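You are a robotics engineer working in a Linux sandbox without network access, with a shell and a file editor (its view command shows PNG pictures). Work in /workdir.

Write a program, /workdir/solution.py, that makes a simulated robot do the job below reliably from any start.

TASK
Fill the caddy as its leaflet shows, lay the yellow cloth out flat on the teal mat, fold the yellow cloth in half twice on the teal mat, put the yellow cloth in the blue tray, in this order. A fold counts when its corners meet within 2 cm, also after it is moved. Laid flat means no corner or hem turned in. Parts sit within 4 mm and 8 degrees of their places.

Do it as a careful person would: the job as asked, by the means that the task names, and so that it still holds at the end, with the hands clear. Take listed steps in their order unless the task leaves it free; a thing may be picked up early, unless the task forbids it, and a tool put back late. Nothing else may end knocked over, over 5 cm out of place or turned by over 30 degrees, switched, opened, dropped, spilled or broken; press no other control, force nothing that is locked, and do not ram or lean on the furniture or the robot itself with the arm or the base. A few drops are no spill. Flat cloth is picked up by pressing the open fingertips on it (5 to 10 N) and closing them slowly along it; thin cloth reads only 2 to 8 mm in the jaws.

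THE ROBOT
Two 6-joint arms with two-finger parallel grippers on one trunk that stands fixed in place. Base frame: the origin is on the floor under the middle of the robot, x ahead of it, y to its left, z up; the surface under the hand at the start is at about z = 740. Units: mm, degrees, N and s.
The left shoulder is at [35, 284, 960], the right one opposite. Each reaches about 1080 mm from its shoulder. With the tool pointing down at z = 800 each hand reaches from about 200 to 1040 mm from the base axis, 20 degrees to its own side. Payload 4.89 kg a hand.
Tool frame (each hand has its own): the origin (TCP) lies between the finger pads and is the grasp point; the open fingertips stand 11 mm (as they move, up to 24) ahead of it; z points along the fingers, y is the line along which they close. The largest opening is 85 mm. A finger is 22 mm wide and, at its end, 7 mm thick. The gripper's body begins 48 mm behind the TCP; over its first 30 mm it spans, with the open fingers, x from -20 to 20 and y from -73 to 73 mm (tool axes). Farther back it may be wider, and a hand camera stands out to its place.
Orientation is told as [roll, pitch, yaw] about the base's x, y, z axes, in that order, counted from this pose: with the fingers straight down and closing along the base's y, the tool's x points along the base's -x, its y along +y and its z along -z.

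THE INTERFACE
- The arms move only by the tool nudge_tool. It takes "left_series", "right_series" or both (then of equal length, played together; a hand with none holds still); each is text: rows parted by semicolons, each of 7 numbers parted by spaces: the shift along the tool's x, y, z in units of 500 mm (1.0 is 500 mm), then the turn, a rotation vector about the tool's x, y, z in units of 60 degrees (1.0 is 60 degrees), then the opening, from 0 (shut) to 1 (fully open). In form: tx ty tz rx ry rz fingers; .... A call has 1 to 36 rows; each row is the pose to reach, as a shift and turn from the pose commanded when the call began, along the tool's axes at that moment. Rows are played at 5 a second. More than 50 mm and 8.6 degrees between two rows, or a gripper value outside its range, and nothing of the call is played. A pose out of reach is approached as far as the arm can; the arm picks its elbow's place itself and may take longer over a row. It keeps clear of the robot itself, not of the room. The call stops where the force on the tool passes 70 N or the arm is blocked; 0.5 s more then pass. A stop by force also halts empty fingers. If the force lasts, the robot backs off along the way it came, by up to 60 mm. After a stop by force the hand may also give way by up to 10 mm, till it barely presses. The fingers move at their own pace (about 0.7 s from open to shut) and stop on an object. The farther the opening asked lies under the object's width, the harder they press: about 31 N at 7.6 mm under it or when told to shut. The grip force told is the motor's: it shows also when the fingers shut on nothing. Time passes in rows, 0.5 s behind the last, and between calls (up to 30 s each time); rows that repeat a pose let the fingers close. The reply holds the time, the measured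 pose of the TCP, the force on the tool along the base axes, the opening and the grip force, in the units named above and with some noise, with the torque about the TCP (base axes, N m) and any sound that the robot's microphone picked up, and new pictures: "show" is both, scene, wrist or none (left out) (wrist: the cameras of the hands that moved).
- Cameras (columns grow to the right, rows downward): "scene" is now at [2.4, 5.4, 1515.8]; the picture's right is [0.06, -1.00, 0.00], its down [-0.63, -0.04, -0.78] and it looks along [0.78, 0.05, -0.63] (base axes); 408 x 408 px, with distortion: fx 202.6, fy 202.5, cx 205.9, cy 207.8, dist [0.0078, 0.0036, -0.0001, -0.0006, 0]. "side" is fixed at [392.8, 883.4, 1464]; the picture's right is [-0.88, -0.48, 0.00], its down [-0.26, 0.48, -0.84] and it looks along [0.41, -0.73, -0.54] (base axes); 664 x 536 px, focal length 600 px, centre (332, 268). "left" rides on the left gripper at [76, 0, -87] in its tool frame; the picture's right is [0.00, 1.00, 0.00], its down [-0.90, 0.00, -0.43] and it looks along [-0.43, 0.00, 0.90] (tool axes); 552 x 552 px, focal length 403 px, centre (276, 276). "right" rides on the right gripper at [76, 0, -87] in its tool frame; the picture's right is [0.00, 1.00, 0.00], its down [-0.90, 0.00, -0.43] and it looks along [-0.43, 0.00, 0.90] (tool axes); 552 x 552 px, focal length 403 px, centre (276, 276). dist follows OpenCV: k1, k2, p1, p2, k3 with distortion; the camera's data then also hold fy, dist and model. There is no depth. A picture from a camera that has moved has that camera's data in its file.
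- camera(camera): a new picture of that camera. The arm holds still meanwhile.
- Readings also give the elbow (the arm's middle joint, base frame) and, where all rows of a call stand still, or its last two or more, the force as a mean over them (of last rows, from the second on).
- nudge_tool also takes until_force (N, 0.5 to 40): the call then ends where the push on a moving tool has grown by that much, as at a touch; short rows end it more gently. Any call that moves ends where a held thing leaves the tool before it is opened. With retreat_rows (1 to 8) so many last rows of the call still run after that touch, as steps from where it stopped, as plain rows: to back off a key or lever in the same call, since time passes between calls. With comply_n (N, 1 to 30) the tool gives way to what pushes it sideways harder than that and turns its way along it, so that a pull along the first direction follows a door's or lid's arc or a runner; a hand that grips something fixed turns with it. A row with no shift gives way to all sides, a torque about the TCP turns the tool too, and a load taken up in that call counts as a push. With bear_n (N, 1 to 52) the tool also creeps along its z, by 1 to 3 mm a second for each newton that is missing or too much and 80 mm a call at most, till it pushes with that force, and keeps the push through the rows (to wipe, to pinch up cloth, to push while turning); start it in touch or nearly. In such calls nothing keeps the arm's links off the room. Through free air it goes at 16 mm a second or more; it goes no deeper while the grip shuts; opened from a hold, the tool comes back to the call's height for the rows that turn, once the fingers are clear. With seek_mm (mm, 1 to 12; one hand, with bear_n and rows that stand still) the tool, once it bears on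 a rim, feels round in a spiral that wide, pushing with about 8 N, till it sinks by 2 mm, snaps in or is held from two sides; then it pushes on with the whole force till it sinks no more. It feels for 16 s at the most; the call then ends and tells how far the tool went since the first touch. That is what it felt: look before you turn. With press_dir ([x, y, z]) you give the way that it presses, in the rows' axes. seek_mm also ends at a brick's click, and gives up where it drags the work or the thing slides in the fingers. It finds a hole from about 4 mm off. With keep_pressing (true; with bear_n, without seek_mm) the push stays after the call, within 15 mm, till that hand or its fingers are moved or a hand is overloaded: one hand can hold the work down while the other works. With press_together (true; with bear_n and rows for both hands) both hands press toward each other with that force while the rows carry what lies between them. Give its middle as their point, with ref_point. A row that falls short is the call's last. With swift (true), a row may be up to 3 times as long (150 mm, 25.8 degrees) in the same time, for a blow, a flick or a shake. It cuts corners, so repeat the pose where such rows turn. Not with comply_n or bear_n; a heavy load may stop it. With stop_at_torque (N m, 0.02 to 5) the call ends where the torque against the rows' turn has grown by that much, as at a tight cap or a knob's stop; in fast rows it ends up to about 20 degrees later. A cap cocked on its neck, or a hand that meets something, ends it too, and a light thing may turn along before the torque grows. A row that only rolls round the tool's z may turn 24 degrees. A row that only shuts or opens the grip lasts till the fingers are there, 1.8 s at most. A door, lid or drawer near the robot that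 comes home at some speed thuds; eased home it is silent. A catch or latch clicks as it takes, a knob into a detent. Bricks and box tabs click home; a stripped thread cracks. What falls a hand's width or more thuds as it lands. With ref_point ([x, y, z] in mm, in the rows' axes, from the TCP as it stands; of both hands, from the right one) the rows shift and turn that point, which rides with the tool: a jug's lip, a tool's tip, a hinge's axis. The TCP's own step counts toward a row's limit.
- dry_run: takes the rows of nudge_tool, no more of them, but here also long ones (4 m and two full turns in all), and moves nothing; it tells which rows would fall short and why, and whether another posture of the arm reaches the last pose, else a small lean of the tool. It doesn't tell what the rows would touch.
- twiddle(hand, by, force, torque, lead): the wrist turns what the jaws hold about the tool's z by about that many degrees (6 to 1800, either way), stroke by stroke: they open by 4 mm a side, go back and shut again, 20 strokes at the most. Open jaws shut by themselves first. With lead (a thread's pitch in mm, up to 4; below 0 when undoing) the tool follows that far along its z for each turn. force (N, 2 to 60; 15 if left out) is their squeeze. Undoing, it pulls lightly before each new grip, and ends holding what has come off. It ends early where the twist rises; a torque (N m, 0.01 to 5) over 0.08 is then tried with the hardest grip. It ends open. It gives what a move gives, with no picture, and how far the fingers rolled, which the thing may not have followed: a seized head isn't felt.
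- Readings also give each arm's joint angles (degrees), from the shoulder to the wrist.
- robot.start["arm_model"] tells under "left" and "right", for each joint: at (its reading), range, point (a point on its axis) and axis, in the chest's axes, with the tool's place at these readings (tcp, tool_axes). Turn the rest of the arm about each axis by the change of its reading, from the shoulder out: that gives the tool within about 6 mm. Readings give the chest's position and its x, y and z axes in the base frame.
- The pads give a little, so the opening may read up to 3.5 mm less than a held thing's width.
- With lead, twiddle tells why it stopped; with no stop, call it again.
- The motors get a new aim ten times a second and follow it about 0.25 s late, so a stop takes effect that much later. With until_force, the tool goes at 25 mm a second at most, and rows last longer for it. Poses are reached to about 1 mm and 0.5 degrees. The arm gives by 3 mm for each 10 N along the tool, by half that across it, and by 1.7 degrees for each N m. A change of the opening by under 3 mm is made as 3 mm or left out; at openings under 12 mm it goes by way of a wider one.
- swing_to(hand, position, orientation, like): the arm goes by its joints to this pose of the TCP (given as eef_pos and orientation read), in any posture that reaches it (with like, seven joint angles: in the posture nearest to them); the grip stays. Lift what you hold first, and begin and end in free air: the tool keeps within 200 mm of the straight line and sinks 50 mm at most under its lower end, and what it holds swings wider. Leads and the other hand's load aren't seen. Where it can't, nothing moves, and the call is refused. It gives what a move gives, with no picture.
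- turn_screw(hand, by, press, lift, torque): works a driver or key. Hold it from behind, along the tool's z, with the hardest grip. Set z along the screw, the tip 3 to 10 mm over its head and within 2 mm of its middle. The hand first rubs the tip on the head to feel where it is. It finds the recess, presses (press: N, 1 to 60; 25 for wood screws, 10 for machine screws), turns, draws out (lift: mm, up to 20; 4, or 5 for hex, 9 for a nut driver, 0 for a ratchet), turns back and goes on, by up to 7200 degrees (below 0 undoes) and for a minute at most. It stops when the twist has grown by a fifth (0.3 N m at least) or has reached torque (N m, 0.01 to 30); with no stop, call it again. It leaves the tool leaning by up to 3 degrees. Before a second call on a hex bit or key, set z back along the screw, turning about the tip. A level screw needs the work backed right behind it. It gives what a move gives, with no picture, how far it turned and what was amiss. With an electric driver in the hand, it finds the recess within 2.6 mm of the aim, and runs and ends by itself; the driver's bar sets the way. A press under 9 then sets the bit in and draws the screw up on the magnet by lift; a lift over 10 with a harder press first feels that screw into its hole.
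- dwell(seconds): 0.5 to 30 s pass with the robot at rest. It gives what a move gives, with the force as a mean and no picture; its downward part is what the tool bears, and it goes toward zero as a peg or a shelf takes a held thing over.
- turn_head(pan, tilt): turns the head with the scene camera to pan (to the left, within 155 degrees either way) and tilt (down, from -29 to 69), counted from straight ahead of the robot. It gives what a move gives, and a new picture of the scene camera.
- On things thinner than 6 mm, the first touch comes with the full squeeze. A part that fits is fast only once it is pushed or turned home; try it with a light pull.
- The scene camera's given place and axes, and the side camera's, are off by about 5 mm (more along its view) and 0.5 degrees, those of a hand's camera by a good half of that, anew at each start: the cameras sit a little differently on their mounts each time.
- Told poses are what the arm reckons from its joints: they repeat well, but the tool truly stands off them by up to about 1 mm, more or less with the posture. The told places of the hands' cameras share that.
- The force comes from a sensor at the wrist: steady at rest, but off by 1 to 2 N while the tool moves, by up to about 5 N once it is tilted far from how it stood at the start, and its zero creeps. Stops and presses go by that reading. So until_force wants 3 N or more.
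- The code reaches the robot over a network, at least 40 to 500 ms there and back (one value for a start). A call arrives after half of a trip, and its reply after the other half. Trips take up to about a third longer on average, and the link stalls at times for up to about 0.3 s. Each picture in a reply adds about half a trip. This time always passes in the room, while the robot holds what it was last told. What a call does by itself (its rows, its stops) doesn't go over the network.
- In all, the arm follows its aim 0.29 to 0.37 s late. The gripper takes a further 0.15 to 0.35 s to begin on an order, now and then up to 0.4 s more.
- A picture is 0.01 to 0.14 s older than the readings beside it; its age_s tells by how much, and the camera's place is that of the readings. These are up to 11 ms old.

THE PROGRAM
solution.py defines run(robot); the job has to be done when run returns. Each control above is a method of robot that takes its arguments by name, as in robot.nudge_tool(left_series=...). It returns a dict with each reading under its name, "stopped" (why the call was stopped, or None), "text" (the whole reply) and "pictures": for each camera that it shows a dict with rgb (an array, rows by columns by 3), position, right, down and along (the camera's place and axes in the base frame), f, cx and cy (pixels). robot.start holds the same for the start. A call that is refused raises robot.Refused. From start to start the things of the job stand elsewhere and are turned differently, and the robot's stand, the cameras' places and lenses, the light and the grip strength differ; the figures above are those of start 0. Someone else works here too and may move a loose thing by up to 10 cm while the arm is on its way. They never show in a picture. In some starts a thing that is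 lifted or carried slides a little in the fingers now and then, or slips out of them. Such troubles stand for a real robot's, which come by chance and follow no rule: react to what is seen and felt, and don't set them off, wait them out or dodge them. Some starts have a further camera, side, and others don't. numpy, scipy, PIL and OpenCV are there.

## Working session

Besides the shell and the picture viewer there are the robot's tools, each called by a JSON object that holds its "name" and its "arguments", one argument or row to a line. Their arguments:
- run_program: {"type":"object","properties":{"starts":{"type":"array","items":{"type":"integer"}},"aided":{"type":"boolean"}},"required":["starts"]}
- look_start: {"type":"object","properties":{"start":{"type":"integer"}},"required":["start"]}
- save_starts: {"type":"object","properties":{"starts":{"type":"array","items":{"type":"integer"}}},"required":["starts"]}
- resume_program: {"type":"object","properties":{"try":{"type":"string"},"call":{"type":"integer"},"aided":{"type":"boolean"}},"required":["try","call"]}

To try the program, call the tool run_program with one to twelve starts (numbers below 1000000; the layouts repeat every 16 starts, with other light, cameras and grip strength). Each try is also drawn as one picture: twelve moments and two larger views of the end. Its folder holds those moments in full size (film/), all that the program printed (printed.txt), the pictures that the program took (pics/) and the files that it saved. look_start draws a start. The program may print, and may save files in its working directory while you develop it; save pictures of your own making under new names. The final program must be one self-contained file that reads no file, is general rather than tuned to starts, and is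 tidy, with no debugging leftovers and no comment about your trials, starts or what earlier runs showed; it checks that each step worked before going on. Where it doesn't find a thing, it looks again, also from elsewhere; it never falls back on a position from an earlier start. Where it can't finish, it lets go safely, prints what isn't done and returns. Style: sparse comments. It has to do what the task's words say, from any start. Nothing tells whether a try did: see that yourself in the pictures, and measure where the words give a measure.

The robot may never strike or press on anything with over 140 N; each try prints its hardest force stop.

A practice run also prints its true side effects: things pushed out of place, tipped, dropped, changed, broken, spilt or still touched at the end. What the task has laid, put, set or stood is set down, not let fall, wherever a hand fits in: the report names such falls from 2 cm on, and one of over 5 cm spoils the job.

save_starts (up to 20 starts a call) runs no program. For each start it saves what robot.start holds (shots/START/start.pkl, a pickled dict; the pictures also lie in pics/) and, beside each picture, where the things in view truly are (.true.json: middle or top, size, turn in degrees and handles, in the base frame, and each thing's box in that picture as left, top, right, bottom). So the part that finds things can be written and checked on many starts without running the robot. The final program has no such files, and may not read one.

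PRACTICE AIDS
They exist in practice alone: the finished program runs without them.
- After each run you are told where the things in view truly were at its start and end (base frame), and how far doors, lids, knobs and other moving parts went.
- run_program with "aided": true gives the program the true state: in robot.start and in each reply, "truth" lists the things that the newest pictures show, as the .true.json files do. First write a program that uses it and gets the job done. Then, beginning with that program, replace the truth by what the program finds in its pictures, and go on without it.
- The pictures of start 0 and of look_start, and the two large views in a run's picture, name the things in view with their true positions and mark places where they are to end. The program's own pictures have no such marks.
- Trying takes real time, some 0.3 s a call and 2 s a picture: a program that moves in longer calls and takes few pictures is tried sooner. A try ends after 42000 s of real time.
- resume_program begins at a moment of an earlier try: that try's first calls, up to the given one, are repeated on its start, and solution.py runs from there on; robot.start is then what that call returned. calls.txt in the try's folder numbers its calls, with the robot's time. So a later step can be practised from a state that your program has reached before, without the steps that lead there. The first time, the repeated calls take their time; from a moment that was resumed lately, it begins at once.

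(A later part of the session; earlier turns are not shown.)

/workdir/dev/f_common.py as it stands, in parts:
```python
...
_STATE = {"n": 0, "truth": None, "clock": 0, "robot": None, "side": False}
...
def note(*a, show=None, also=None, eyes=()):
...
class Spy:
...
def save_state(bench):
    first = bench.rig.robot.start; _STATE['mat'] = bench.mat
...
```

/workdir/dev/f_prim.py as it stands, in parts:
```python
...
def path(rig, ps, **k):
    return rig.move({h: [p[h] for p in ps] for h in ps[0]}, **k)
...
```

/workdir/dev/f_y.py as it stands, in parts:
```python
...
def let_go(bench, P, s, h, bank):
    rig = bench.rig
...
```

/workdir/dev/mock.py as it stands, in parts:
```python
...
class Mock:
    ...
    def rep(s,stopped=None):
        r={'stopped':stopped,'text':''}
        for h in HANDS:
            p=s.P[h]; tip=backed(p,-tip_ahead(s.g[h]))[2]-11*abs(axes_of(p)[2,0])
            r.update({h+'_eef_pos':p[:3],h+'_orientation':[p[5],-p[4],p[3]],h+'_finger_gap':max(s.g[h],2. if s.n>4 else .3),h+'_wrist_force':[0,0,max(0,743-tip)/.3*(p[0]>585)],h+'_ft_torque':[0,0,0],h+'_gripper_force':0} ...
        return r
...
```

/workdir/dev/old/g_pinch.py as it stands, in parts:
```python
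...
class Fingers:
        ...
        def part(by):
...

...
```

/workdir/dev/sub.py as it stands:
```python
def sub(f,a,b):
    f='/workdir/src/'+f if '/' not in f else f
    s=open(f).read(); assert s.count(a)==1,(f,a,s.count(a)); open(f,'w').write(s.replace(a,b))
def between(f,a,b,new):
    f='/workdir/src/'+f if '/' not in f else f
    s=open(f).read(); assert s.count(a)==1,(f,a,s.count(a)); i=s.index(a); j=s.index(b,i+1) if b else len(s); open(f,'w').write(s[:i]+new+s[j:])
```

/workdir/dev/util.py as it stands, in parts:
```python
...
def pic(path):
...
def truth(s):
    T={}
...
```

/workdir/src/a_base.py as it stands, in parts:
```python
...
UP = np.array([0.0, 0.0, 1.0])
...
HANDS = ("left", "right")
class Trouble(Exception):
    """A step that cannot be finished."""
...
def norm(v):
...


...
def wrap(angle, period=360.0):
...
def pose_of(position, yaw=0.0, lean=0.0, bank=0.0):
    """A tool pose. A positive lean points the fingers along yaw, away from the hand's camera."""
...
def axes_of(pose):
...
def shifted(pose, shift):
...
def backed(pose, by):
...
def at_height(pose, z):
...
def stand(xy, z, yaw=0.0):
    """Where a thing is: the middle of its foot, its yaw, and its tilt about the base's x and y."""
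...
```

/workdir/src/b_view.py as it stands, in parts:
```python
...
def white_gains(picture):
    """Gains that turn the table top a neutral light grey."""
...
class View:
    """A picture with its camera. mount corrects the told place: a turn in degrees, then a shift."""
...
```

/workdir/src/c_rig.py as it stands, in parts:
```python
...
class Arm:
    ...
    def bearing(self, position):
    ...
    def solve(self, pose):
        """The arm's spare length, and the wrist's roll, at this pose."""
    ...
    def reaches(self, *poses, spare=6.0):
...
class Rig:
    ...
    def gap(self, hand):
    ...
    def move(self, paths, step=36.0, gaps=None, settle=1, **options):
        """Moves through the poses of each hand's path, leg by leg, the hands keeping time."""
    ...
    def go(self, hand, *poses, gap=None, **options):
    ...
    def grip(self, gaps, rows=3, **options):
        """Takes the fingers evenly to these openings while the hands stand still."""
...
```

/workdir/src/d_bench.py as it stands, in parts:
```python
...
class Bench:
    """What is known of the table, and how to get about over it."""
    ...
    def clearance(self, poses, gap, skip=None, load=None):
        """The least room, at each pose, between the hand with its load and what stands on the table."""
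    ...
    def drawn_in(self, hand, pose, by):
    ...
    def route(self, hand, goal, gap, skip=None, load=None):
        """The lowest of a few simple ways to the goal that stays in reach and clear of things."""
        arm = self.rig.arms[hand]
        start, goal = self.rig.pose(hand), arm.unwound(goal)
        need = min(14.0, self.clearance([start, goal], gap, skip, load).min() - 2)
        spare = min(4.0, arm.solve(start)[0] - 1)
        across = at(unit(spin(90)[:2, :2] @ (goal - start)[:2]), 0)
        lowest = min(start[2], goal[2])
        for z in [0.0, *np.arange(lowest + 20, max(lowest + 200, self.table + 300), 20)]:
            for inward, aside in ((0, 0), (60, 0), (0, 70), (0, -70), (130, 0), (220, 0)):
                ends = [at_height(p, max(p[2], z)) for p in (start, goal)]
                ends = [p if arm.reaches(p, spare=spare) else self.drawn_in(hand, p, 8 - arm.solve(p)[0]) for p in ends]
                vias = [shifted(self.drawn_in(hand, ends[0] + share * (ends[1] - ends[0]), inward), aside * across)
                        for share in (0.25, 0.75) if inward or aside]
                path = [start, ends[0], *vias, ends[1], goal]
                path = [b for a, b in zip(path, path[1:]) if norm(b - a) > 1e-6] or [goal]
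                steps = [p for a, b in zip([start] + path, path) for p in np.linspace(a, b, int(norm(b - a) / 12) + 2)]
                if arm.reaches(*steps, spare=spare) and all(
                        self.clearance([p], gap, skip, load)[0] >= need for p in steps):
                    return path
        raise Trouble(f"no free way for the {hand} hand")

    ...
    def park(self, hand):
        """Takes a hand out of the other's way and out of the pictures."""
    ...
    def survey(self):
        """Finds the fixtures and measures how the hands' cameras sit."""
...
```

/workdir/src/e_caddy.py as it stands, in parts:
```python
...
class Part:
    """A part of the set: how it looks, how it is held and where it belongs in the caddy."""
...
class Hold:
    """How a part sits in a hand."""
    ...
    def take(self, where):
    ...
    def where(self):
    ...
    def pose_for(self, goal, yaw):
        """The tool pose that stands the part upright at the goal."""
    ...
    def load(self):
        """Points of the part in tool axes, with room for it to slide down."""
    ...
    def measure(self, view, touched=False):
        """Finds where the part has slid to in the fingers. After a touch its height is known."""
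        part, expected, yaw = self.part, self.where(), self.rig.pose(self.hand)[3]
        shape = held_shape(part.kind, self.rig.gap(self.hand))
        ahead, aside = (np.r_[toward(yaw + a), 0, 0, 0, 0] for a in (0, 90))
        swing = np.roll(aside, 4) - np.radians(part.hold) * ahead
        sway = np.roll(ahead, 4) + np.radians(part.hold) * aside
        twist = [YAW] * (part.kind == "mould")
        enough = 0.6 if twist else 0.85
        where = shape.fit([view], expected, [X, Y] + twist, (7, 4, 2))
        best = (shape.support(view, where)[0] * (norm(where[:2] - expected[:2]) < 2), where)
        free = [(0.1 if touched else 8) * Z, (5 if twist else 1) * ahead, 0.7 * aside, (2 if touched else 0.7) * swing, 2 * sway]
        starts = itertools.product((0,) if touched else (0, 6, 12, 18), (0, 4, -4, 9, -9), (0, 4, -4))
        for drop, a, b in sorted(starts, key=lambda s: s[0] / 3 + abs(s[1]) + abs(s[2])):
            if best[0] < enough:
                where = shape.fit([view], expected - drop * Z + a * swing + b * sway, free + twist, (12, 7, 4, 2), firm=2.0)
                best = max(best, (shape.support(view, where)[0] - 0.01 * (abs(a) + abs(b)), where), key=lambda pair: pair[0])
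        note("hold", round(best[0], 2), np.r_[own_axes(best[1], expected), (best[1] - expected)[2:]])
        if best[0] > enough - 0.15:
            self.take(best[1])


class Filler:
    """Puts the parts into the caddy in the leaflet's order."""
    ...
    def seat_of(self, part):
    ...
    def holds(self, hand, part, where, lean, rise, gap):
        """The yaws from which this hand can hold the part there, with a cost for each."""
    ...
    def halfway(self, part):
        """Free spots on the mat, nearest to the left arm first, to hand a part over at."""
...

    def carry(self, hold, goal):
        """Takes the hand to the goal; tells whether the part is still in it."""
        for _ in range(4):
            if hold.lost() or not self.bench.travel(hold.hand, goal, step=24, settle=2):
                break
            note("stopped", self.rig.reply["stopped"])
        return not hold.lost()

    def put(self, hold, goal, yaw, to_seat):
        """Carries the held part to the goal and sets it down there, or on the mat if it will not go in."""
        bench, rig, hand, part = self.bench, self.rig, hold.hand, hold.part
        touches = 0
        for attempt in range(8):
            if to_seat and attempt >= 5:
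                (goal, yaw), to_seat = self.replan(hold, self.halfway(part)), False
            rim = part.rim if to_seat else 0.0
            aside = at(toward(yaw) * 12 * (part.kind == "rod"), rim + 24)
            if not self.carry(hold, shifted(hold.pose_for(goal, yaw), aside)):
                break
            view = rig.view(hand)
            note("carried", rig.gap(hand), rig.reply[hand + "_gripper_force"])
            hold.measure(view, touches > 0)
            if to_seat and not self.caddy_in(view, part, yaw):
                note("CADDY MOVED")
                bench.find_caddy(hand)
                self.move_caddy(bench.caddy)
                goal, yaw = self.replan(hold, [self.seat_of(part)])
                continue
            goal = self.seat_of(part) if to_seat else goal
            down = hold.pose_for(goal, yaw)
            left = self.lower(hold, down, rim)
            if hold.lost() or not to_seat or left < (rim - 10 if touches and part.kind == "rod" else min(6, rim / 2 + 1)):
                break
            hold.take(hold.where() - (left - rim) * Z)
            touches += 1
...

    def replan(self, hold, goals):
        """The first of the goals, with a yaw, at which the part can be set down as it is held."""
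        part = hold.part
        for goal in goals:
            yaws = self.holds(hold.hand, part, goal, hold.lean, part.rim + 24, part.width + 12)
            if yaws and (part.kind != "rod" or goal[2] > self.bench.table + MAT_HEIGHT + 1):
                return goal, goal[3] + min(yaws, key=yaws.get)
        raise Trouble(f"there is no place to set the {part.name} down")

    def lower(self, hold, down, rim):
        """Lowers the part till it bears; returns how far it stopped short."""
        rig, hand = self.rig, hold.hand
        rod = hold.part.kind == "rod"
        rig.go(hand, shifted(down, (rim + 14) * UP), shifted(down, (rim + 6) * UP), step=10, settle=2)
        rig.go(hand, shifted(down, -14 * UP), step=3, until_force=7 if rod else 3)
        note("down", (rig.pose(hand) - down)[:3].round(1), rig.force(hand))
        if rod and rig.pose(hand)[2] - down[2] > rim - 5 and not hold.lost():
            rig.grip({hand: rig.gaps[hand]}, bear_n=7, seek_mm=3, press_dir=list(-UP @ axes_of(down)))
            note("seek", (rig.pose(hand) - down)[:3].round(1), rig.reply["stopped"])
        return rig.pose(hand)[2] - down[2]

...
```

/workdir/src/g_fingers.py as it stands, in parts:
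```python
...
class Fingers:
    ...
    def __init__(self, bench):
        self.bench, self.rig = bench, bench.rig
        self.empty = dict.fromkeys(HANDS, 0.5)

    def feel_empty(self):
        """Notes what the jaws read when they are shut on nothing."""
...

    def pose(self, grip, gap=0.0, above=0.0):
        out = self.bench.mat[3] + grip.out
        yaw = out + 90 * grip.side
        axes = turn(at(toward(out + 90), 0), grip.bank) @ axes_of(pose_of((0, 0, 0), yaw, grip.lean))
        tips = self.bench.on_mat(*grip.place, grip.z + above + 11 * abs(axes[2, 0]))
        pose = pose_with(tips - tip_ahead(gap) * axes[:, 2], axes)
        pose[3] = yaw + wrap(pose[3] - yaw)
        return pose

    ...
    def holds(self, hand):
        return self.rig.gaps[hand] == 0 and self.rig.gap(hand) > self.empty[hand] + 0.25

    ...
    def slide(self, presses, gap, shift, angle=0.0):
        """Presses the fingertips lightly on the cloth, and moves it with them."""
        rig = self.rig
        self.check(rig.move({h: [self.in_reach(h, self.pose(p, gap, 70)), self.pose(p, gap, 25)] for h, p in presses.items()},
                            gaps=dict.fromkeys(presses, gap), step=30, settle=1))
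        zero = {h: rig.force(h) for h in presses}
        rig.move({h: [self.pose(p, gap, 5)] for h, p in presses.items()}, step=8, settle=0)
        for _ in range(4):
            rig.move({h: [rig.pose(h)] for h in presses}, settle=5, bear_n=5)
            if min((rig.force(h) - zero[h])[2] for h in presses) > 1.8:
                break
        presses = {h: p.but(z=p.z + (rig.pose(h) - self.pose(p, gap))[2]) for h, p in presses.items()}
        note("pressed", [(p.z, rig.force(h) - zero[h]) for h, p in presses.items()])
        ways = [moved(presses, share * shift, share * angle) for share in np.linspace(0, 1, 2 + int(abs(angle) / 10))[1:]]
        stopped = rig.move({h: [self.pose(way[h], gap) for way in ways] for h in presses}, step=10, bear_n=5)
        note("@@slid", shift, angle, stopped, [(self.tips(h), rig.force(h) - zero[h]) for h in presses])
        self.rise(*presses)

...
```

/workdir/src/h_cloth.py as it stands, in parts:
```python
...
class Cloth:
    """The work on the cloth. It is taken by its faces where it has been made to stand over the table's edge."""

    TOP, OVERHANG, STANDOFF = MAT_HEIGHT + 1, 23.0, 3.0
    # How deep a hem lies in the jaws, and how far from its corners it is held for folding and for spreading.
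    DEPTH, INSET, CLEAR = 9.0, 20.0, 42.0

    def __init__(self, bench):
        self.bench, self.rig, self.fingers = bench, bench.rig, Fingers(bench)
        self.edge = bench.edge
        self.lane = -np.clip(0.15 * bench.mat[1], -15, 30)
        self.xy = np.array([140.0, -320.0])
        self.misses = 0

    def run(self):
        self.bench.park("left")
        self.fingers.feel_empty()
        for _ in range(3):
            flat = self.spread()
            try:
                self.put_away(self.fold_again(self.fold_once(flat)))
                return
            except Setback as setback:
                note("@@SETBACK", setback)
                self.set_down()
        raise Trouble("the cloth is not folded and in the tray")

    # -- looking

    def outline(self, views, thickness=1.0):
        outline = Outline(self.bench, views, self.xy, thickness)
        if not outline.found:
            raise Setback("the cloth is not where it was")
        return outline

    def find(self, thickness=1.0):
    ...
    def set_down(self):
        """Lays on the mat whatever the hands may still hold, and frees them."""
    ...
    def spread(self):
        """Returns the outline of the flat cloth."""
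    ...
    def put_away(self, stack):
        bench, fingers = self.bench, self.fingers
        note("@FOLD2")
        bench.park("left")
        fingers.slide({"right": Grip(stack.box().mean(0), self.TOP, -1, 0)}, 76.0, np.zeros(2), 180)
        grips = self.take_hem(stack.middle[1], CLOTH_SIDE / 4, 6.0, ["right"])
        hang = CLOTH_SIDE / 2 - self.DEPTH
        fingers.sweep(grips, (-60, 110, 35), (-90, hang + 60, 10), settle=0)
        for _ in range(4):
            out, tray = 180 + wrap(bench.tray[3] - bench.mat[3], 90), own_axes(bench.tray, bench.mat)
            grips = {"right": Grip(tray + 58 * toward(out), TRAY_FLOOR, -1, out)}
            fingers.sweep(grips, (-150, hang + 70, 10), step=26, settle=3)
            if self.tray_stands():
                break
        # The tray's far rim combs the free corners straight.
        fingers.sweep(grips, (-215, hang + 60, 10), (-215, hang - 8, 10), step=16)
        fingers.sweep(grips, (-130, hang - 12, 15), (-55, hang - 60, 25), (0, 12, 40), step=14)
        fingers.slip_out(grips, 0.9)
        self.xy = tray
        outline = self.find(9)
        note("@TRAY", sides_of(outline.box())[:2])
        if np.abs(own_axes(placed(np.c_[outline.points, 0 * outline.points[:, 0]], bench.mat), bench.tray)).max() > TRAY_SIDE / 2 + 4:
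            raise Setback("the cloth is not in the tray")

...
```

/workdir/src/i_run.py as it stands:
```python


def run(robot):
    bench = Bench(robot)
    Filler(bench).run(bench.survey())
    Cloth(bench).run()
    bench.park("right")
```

```bash
cd /workdir && PYTHONPATH=dev python3 - <<'E'
from sub import *
between('g_fingers.py','        self.empty = dict.fromkeys(HANDS, 0.5)\n','    def pose(self, grip','\n')
sub('g_fingers.py','self.rig.gap(hand) > self.empty[hand] + 0.25','self.rig.gap(hand) > 0.6')
sub('h_cloth.py','        self.fingers.feel_empty()\n','')
sub('g_fingers.py','''        for _ in range(4):
            rig.move({h: [rig.pose(h)] for h in presses}, settle=5, bear_n=5)
''','''        bearing = {"bear_n": 5}
        if len(presses) == 1:
            bearing["press_dir"] = [float(v) for v in -UP @ axes_of(rig.pose(*presses))]
        for _ in range(4):
            rig.move({h: [rig.pose(h)] for h in presses}, settle=5, **bearing)
''')
sub('g_fingers.py','for h in presses}, step=10, bear_n=5)','for h in presses}, step=10, **bearing)')
sub('e_caddy.py','"""Finds where the part has slid to in the fingers. After a touch its height is known."""','"""Finds where the part has slid to in the fingers. After a touch it has stood on the rim or in the seat."""')
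sub('e_caddy.py','(0,) if touched else (0, 6, 12, 18)','(0, part.rim) if touched else (0, 6, 12, 18)')
sub('e_caddy.py','key=lambda s: s[0] / 3 + abs(s[1]) + abs(s[2])','key=lambda s: min(s[0], 18) / 3 + abs(s[1]) + abs(s[2])')
E
grep -n "empty" src/*.py dev/mock.py; sed -i 's/2\. if s\.n>4 else \.3/2./' dev/mock.py
python3 - <<'E'
import json
for l in open('/workdir/runs/034_start12/truth.jsonl'):
    r=json.loads(l)
    if 31<=r['n']<=40: print(r['n'],r['name'],r.get('left_eef_pos'),r.get('left_orientation'),r.get('left_finger_gap'),[ (t['centre'],t.get('yaw')) for t in r.get('truth',[]) if 'mould' in t['name']])
E
cat dev/t_held5.py | head -40
```

```text
31 nudge_tool [864.1, 257.1, 770.5] [-0.2, 0.0, -50.5] 65.3 []
32 nudge_tool [864.0, 257.0, 770.9] [-0.2, 0.0, -50.5] 46.3 []
33 nudge_tool [864.1, 257.1, 796.8] [-0.2, 0.0, -50.5] 46.3 []
34 nudge_tool [931.4, 621.1, 811.7] [0.0, 0.1, -67.4] 46.3 []
35 camera None None None [([932.0, 621.0, 791.0], 113.0)]
36 nudge_tool [931.5, 621.2, 792.4] [0.0, 0.1, -66.9] 46.1 []
37 nudge_tool [931.6, 621.1, 785.3] [-0.2, -0.3, -66.9] 46.3 []
38 nudge_tool [931.7, 620.7, 809.2] [-0.5, 0.2, -66.5] 46.1 []
39 camera None None None [([932.0, 620.0, 784.0], 114.0)]
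40 nudge_tool [931.8, 621.1, 791.0] [-0.1, 0.0, -67.0] 46.1 []
from hovers import *
ims=[]
for d,n,P,v,pose,gap,t in hovers('017*'):
    if P.kind!='cup' or gap<47 or t['tilt']>4: continue
    nom=P.grasp(stand((0,0),0),pose[3],pose[4]); c=pose[:3]-nom[:3]; w=stand(c,c[2],pose[3])
    S=held_shape('cup',gap); v.rgb=np.clip(v.rgb,0,255)
    im=draw(v,placed(S.top,w),k=3); m=S.measure(v,w,12)
    for u,vv in m[1]: cv2.circle(im,(int(u*3+1),int(vv*3+1)),2,(0,0,255),-1)
    ims.append(im[550:1200,560:1110])
sheet(ims,3)
```

```bash
cd /workdir && grep -n "empty" src/*.py; grep -n "bearing\b" src/g_fingers.py | head; grep -n "touched" src/e_caddy.py; sed -n 30,40p src/g_fingers.py
cat > dev/t_m12.py <<'E'
import sys,json,pickle; sys.path.insert(0,'/workdir/dev')
from util import *
N=load(); globals().update(N); N['note']=lambda *a,**k: print(*a)
np.set_printoptions(precision=1,suppress=True)
R=[json.loads(l) for l in open('/workdir/runs/034_start12/truth.jsonl')]; R={r['n']:r for r in R}
class Rg:
    def __init__(s): s.n=32
    def pose(s,h): r=R[s.n]; o=r['left_orientation']; return pose_of(r['left_eef_pos'],o[2],-o[1],o[0])
    def gap(s,h): return R[s.n]['left_finger_gap']
rig=Rg(); part=Part('mould','purple'); mount=np.array([0.2,-0.1,-0.1,0.8,-0.7,-0.1])
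g=white_gains(pic('/workdir/runs/034_start12/pics/000_left.png'))
h=Hold(rig,'left',part,stand((864.1,256.9),742.4,129.8))
rig.n=34; h.measure(View(pic('/workdir/runs/034_start12/pics/046_left.png'),g,mount,46.3)); print(h.where())
rig.n=37; h.take(h.where()-(4.4-6)*Z); print(h.where())
rig.n=38; h.measure(View(pic('/workdir/runs/034_start12/pics/051_left.png'),g,mount,46.1),True); print(h.where())
E
python3 dev/t_m12.py; for f in 046 051; do python3 -c "import json;print(json.load(open('/workdir/runs/034_start12/pics/${f}_left.json'))['position'])"; done
```

```text
62:            axes = turn(at(toward(arm.bearing(tips) - 90), 0), tilt) @ axes_of(pose)
131:        bearing = {"bear_n": 5}
133:            bearing["press_dir"] = [float(v) for v in -UP @ axes_of(rig.pose(*presses))]
135:            rig.move({h: [rig.pose(h)] for h in presses}, settle=5, **bearing)
141:        stopped = rig.move({h: [self.pose(way[h], gap) for way in ways] for h in presses}, step=10, **bearing)
64:    def measure(self, view, touched=False):
75:        free = [(0.1 if touched else 8) * Z, (5 if twist else 1) * ahead, 0.7 * aside, (2 if touched else 0.7) * swing, 2 * sway]
76:        starts = itertools.product((0, part.rim) if touched else (0, 6, 12, 18), (0, 4, -4, 9, -9), (0, 4, -4))


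def abreast(middle, span, z, lean=0.0):
    return {hand: Grip(middle + np.array([0.0, side * span / 2]), z, side, lean=lean) for hand, side in OUTER.items()}


class Fingers:
    """The ways in which the hands take, slide, carry and let go of cloth."""

    GIVE = 0.3

hold 0.78 [-0.  -0.5  0.  -0.6  0.   0. ]
[931.9 621.2 783.2 112.3   0.2  -0.1]
[932.1 621.  758.4 112.8  -0.3  -0.1]
hold 0.88 [-0.  -0.  -6.   0.  -0.7  0. ]
[932.  620.7 776.3 113.2  -0.7   0.4]
[902.4, 691.6, 899.0]
[902.5, 690.7, 896.5]
```

```bash
cd /workdir && PYTHONPATH=dev python3 - <<'E'
from sub import *
between('e_caddy.py','    def replan(self, hold, goals):','    def lower(self','''    def replan(self, hold, seat=None):
        """Where the part can be set down as it is held, in its seat or else on the mat: the goal, the yaw, and which it is."""
        part = hold.part
        for goal in [seat] * (seat is not None) + (self.halfway(part) if part.kind != "rod" else []):
            yaws = self.holds(hold.hand, part, goal, hold.lean, part.rim + 24, part.width + 12)
            yaws = {goal[3] + yaw: cost for yaw, cost in yaws.items()
                    if abs(wrap(hold.pose_for(goal, goal[3] + yaw)[3] - goal[3] - yaw)) < 90}
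            if yaws:
                return goal, min(yaws, key=yaws.get), goal is seat
        raise Trouble(f"there is no place to set the {part.name} down")

''')
sub('e_caddy.py','''            if to_seat and attempt >= 5:
                (goal, yaw), to_seat = self.replan(hold, self.halfway(part)), False
''','''            if to_seat and attempt >= (9 if part.kind == "rod" else 5):
                goal, yaw, to_seat = self.replan(hold)
''')
sub('e_caddy.py','        for attempt in range(8):\n            if to_seat and attempt','        for attempt in range(10):\n            if to_seat and attempt')
sub('e_caddy.py','goal, yaw = self.replan(hold, [self.seat_of(part)])','goal, yaw, to_seat = self.replan(hold, self.seat_of(part))')
sub('e_caddy.py','''    def carry(self, hold, goal):''','''    def let_go(self):
        """Sets a held part down on whatever is under it."""
        rig = self.rig
        while self.bench.holds:
            hand, hold = self.bench.holds.popitem()
            rig.go(hand, shifted(rig.pose(hand), (self.bench.table - hold.where()[2]) * UP), step=5, until_force=4)
            rig.grip({hand: hold.part.opening}, rows=1)
            rig.go(hand, backed(rig.pose(hand), 70), step=15)

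    def carry(self, hold, goal):''')
between('d_bench.py','        for z in [0.0, *np.arange(lowest + 20','        raise Trouble(f"no free way','''        heights = [0.0, *np.arange(lowest + 20, max(lowest + 200, self.table + 300), 20)]
        detours = ((0, 0), (60, 0), (0, 70), (0, -70), (130, 0), (220, 0))
        for room, z, (inward, aside) in itertools.product((need, need - 10), heights, detours):
            ends = [at_height(p, max(p[2], z)) for p in (start, goal)]
            ends = [p if arm.reaches(p, spare=spare) else self.drawn_in(hand, p, 8 - arm.solve(p)[0]) for p in ends]
            vias = [shifted(self.drawn_in(hand, ends[0] + share * (ends[1] - ends[0]), inward), aside * across)
                    for share in (0.25, 0.75) if inward or aside]
            path = [start, ends[0], *vias, ends[1], goal]
            path = [b for a, b in zip(path, path[1:]) if norm(b - a) > 1e-6] or [goal]
            steps = [p for a, b in zip([start] + path, path) for p in np.linspace(a, b, int(norm(b - a) / 12) + 2)]
            if arm.reaches(*steps, spare=spare) and all(self.clearance([p], gap, skip, load)[0] >= room for p in steps):
                return path
''')
open('/workdir/src/i_run.py','w').write('''

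def run(robot):
    bench = Bench(robot)
    filler, cloth = Filler(bench), None
    try:
        filler.run(bench.survey())
        cloth = Cloth(bench)
        cloth.run()
    except Exception as trouble:
        missing = [f"the {part.name} is not in the caddy" for part in bench.parts if not part.seated]
        print(f"Stopped: {trouble}. Not done:", "; ".join(missing + list(Cloth.STEPS[cloth.done if cloth else 0:])))
        filler.let_go()
        if cloth:
            cloth.set_down()
    if bench.mat is not None:
        for hand in HANDS:
            bench.park(hand)
''')
between('h_cloth.py','    def run(self):','    # -- looking','''    def run(self):
        for _ in range(3):
            self.done = 0
            outline = self.spread()
            try:
                for step in (self.fold_once, self.fold_again, self.put_away):
                    self.done += 1
                    outline = step(outline)
                return
            except Setback as setback:
                note("@@SETBACK", setback)
                self.set_down()
        raise Trouble("the cloth went wrong three times")

''')
sub('h_cloth.py','''    DEPTH, INSET, CLEAR = 9.0, 20.0, 42.0
''','''    DEPTH, INSET, CLEAR = 9.0, 20.0, 42.0
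    STEPS = ("the cloth is not laid flat", "it is not folded once", "it is not folded twice", "it is not in the tray")
''')
sub('h_cloth.py','        self.misses = 0\n','        self.misses = self.done = 0\n')
E
cat > dev/f_all.py <<'E'
_run, _Bench, _fill, _let = run, Bench.__init__, Filler.run, Filler.let_go
def _filled(self, views):
    b = self.bench; note(b.rig.mounts, b.mat, b.caddy, b.tray, b.edge)
    _fill(self, views); save_state(b); note("FILLED")
def _let_go(self):
    note(_tb.format_exc()); _let(self)
Filler.run, Filler.let_go = _filled, _let_go
def run(robot):
    _STATE["cap"] = CAP
    try:
        _run(Spy(robot)); note("DONE")
    except Late:
        note("LATE")
    except Exception:
        note(_tb.format_exc()); print(_tb.format_exc()[-200:])
CAP = 5200
E
python3 dev/mock.py 0,6,11 && dev/build.sh dev/f_common.py dev/f_all.py
```

```text
slide [-48.   0.] 0; slide [-64.   0.] 0; slide [-60.   0.] 0; see 90 237; slide [-91.  -0.] 0; see 114 298; slide [-30.  12.] 90; see 139 365; slide [0. 0.] 180; slide [-87.  -0.] 0; 
start 0 0.0 ok 175 470 5
    hands y_flat:268/take_hem:202/slide_hem:168/slide_to:175/slide:127 28
    hands lay_flat:268/take_hem:181/watch_edge:81/watch:76 28
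    hands fold_once:342/fold:308/take_hem:181/watch_edge:81/watch:76 34
    roomright put_away:370/slip_out:199 7
slide [-48.   0.] 0; slide [-64.   0.] 0; slide [-60.   0.] 0; see 89 238; slide [-91.  -0.] 0; see 113 299; slide [-30. -13.] -90; see 138 366; slide [0. 0.] 180; slide [-87.   0.] 0; 
start 6 200.0 ok 174 471 6
    hands y_flat:268/take_hem:202/slide_hem:168/slide_to:175/slide:127 28
    hands lay_flat:268/take_hem:181/watch_edge:81/watch:76 28
    hands fold_once:342/fold:308/take_hem:181/watch_edge:81/watch:76 34
    roomright put_away:370/slip_out:199 7
slide [-48.   0.] 0; slide [-64.   0.] 0; slide [-60.   0.] 0; see 90 240; slide [-91.  -0.] 0; see 114 301; slide [-30.  12.] 90; see 139 368; slide [0. 0.] 180; slide [-87.  -0.] 0; 
start 11 -200.0 ok 175 473 5
    hands y_flat:268/take_hem:202/slide_hem:168/slide_to:175/slide:127 28
    hands lay_flat:268/take_hem:181/watch_edge:81/watch:76 28
    hands fold_once:342/fold:308/take_hem:181/watch_edge:81/watch:76 34
    roomleft fold_again:351/fold:328/sweep:170 6
    roomright put_away:370/slip_out:199 7
1969 solution.py
```

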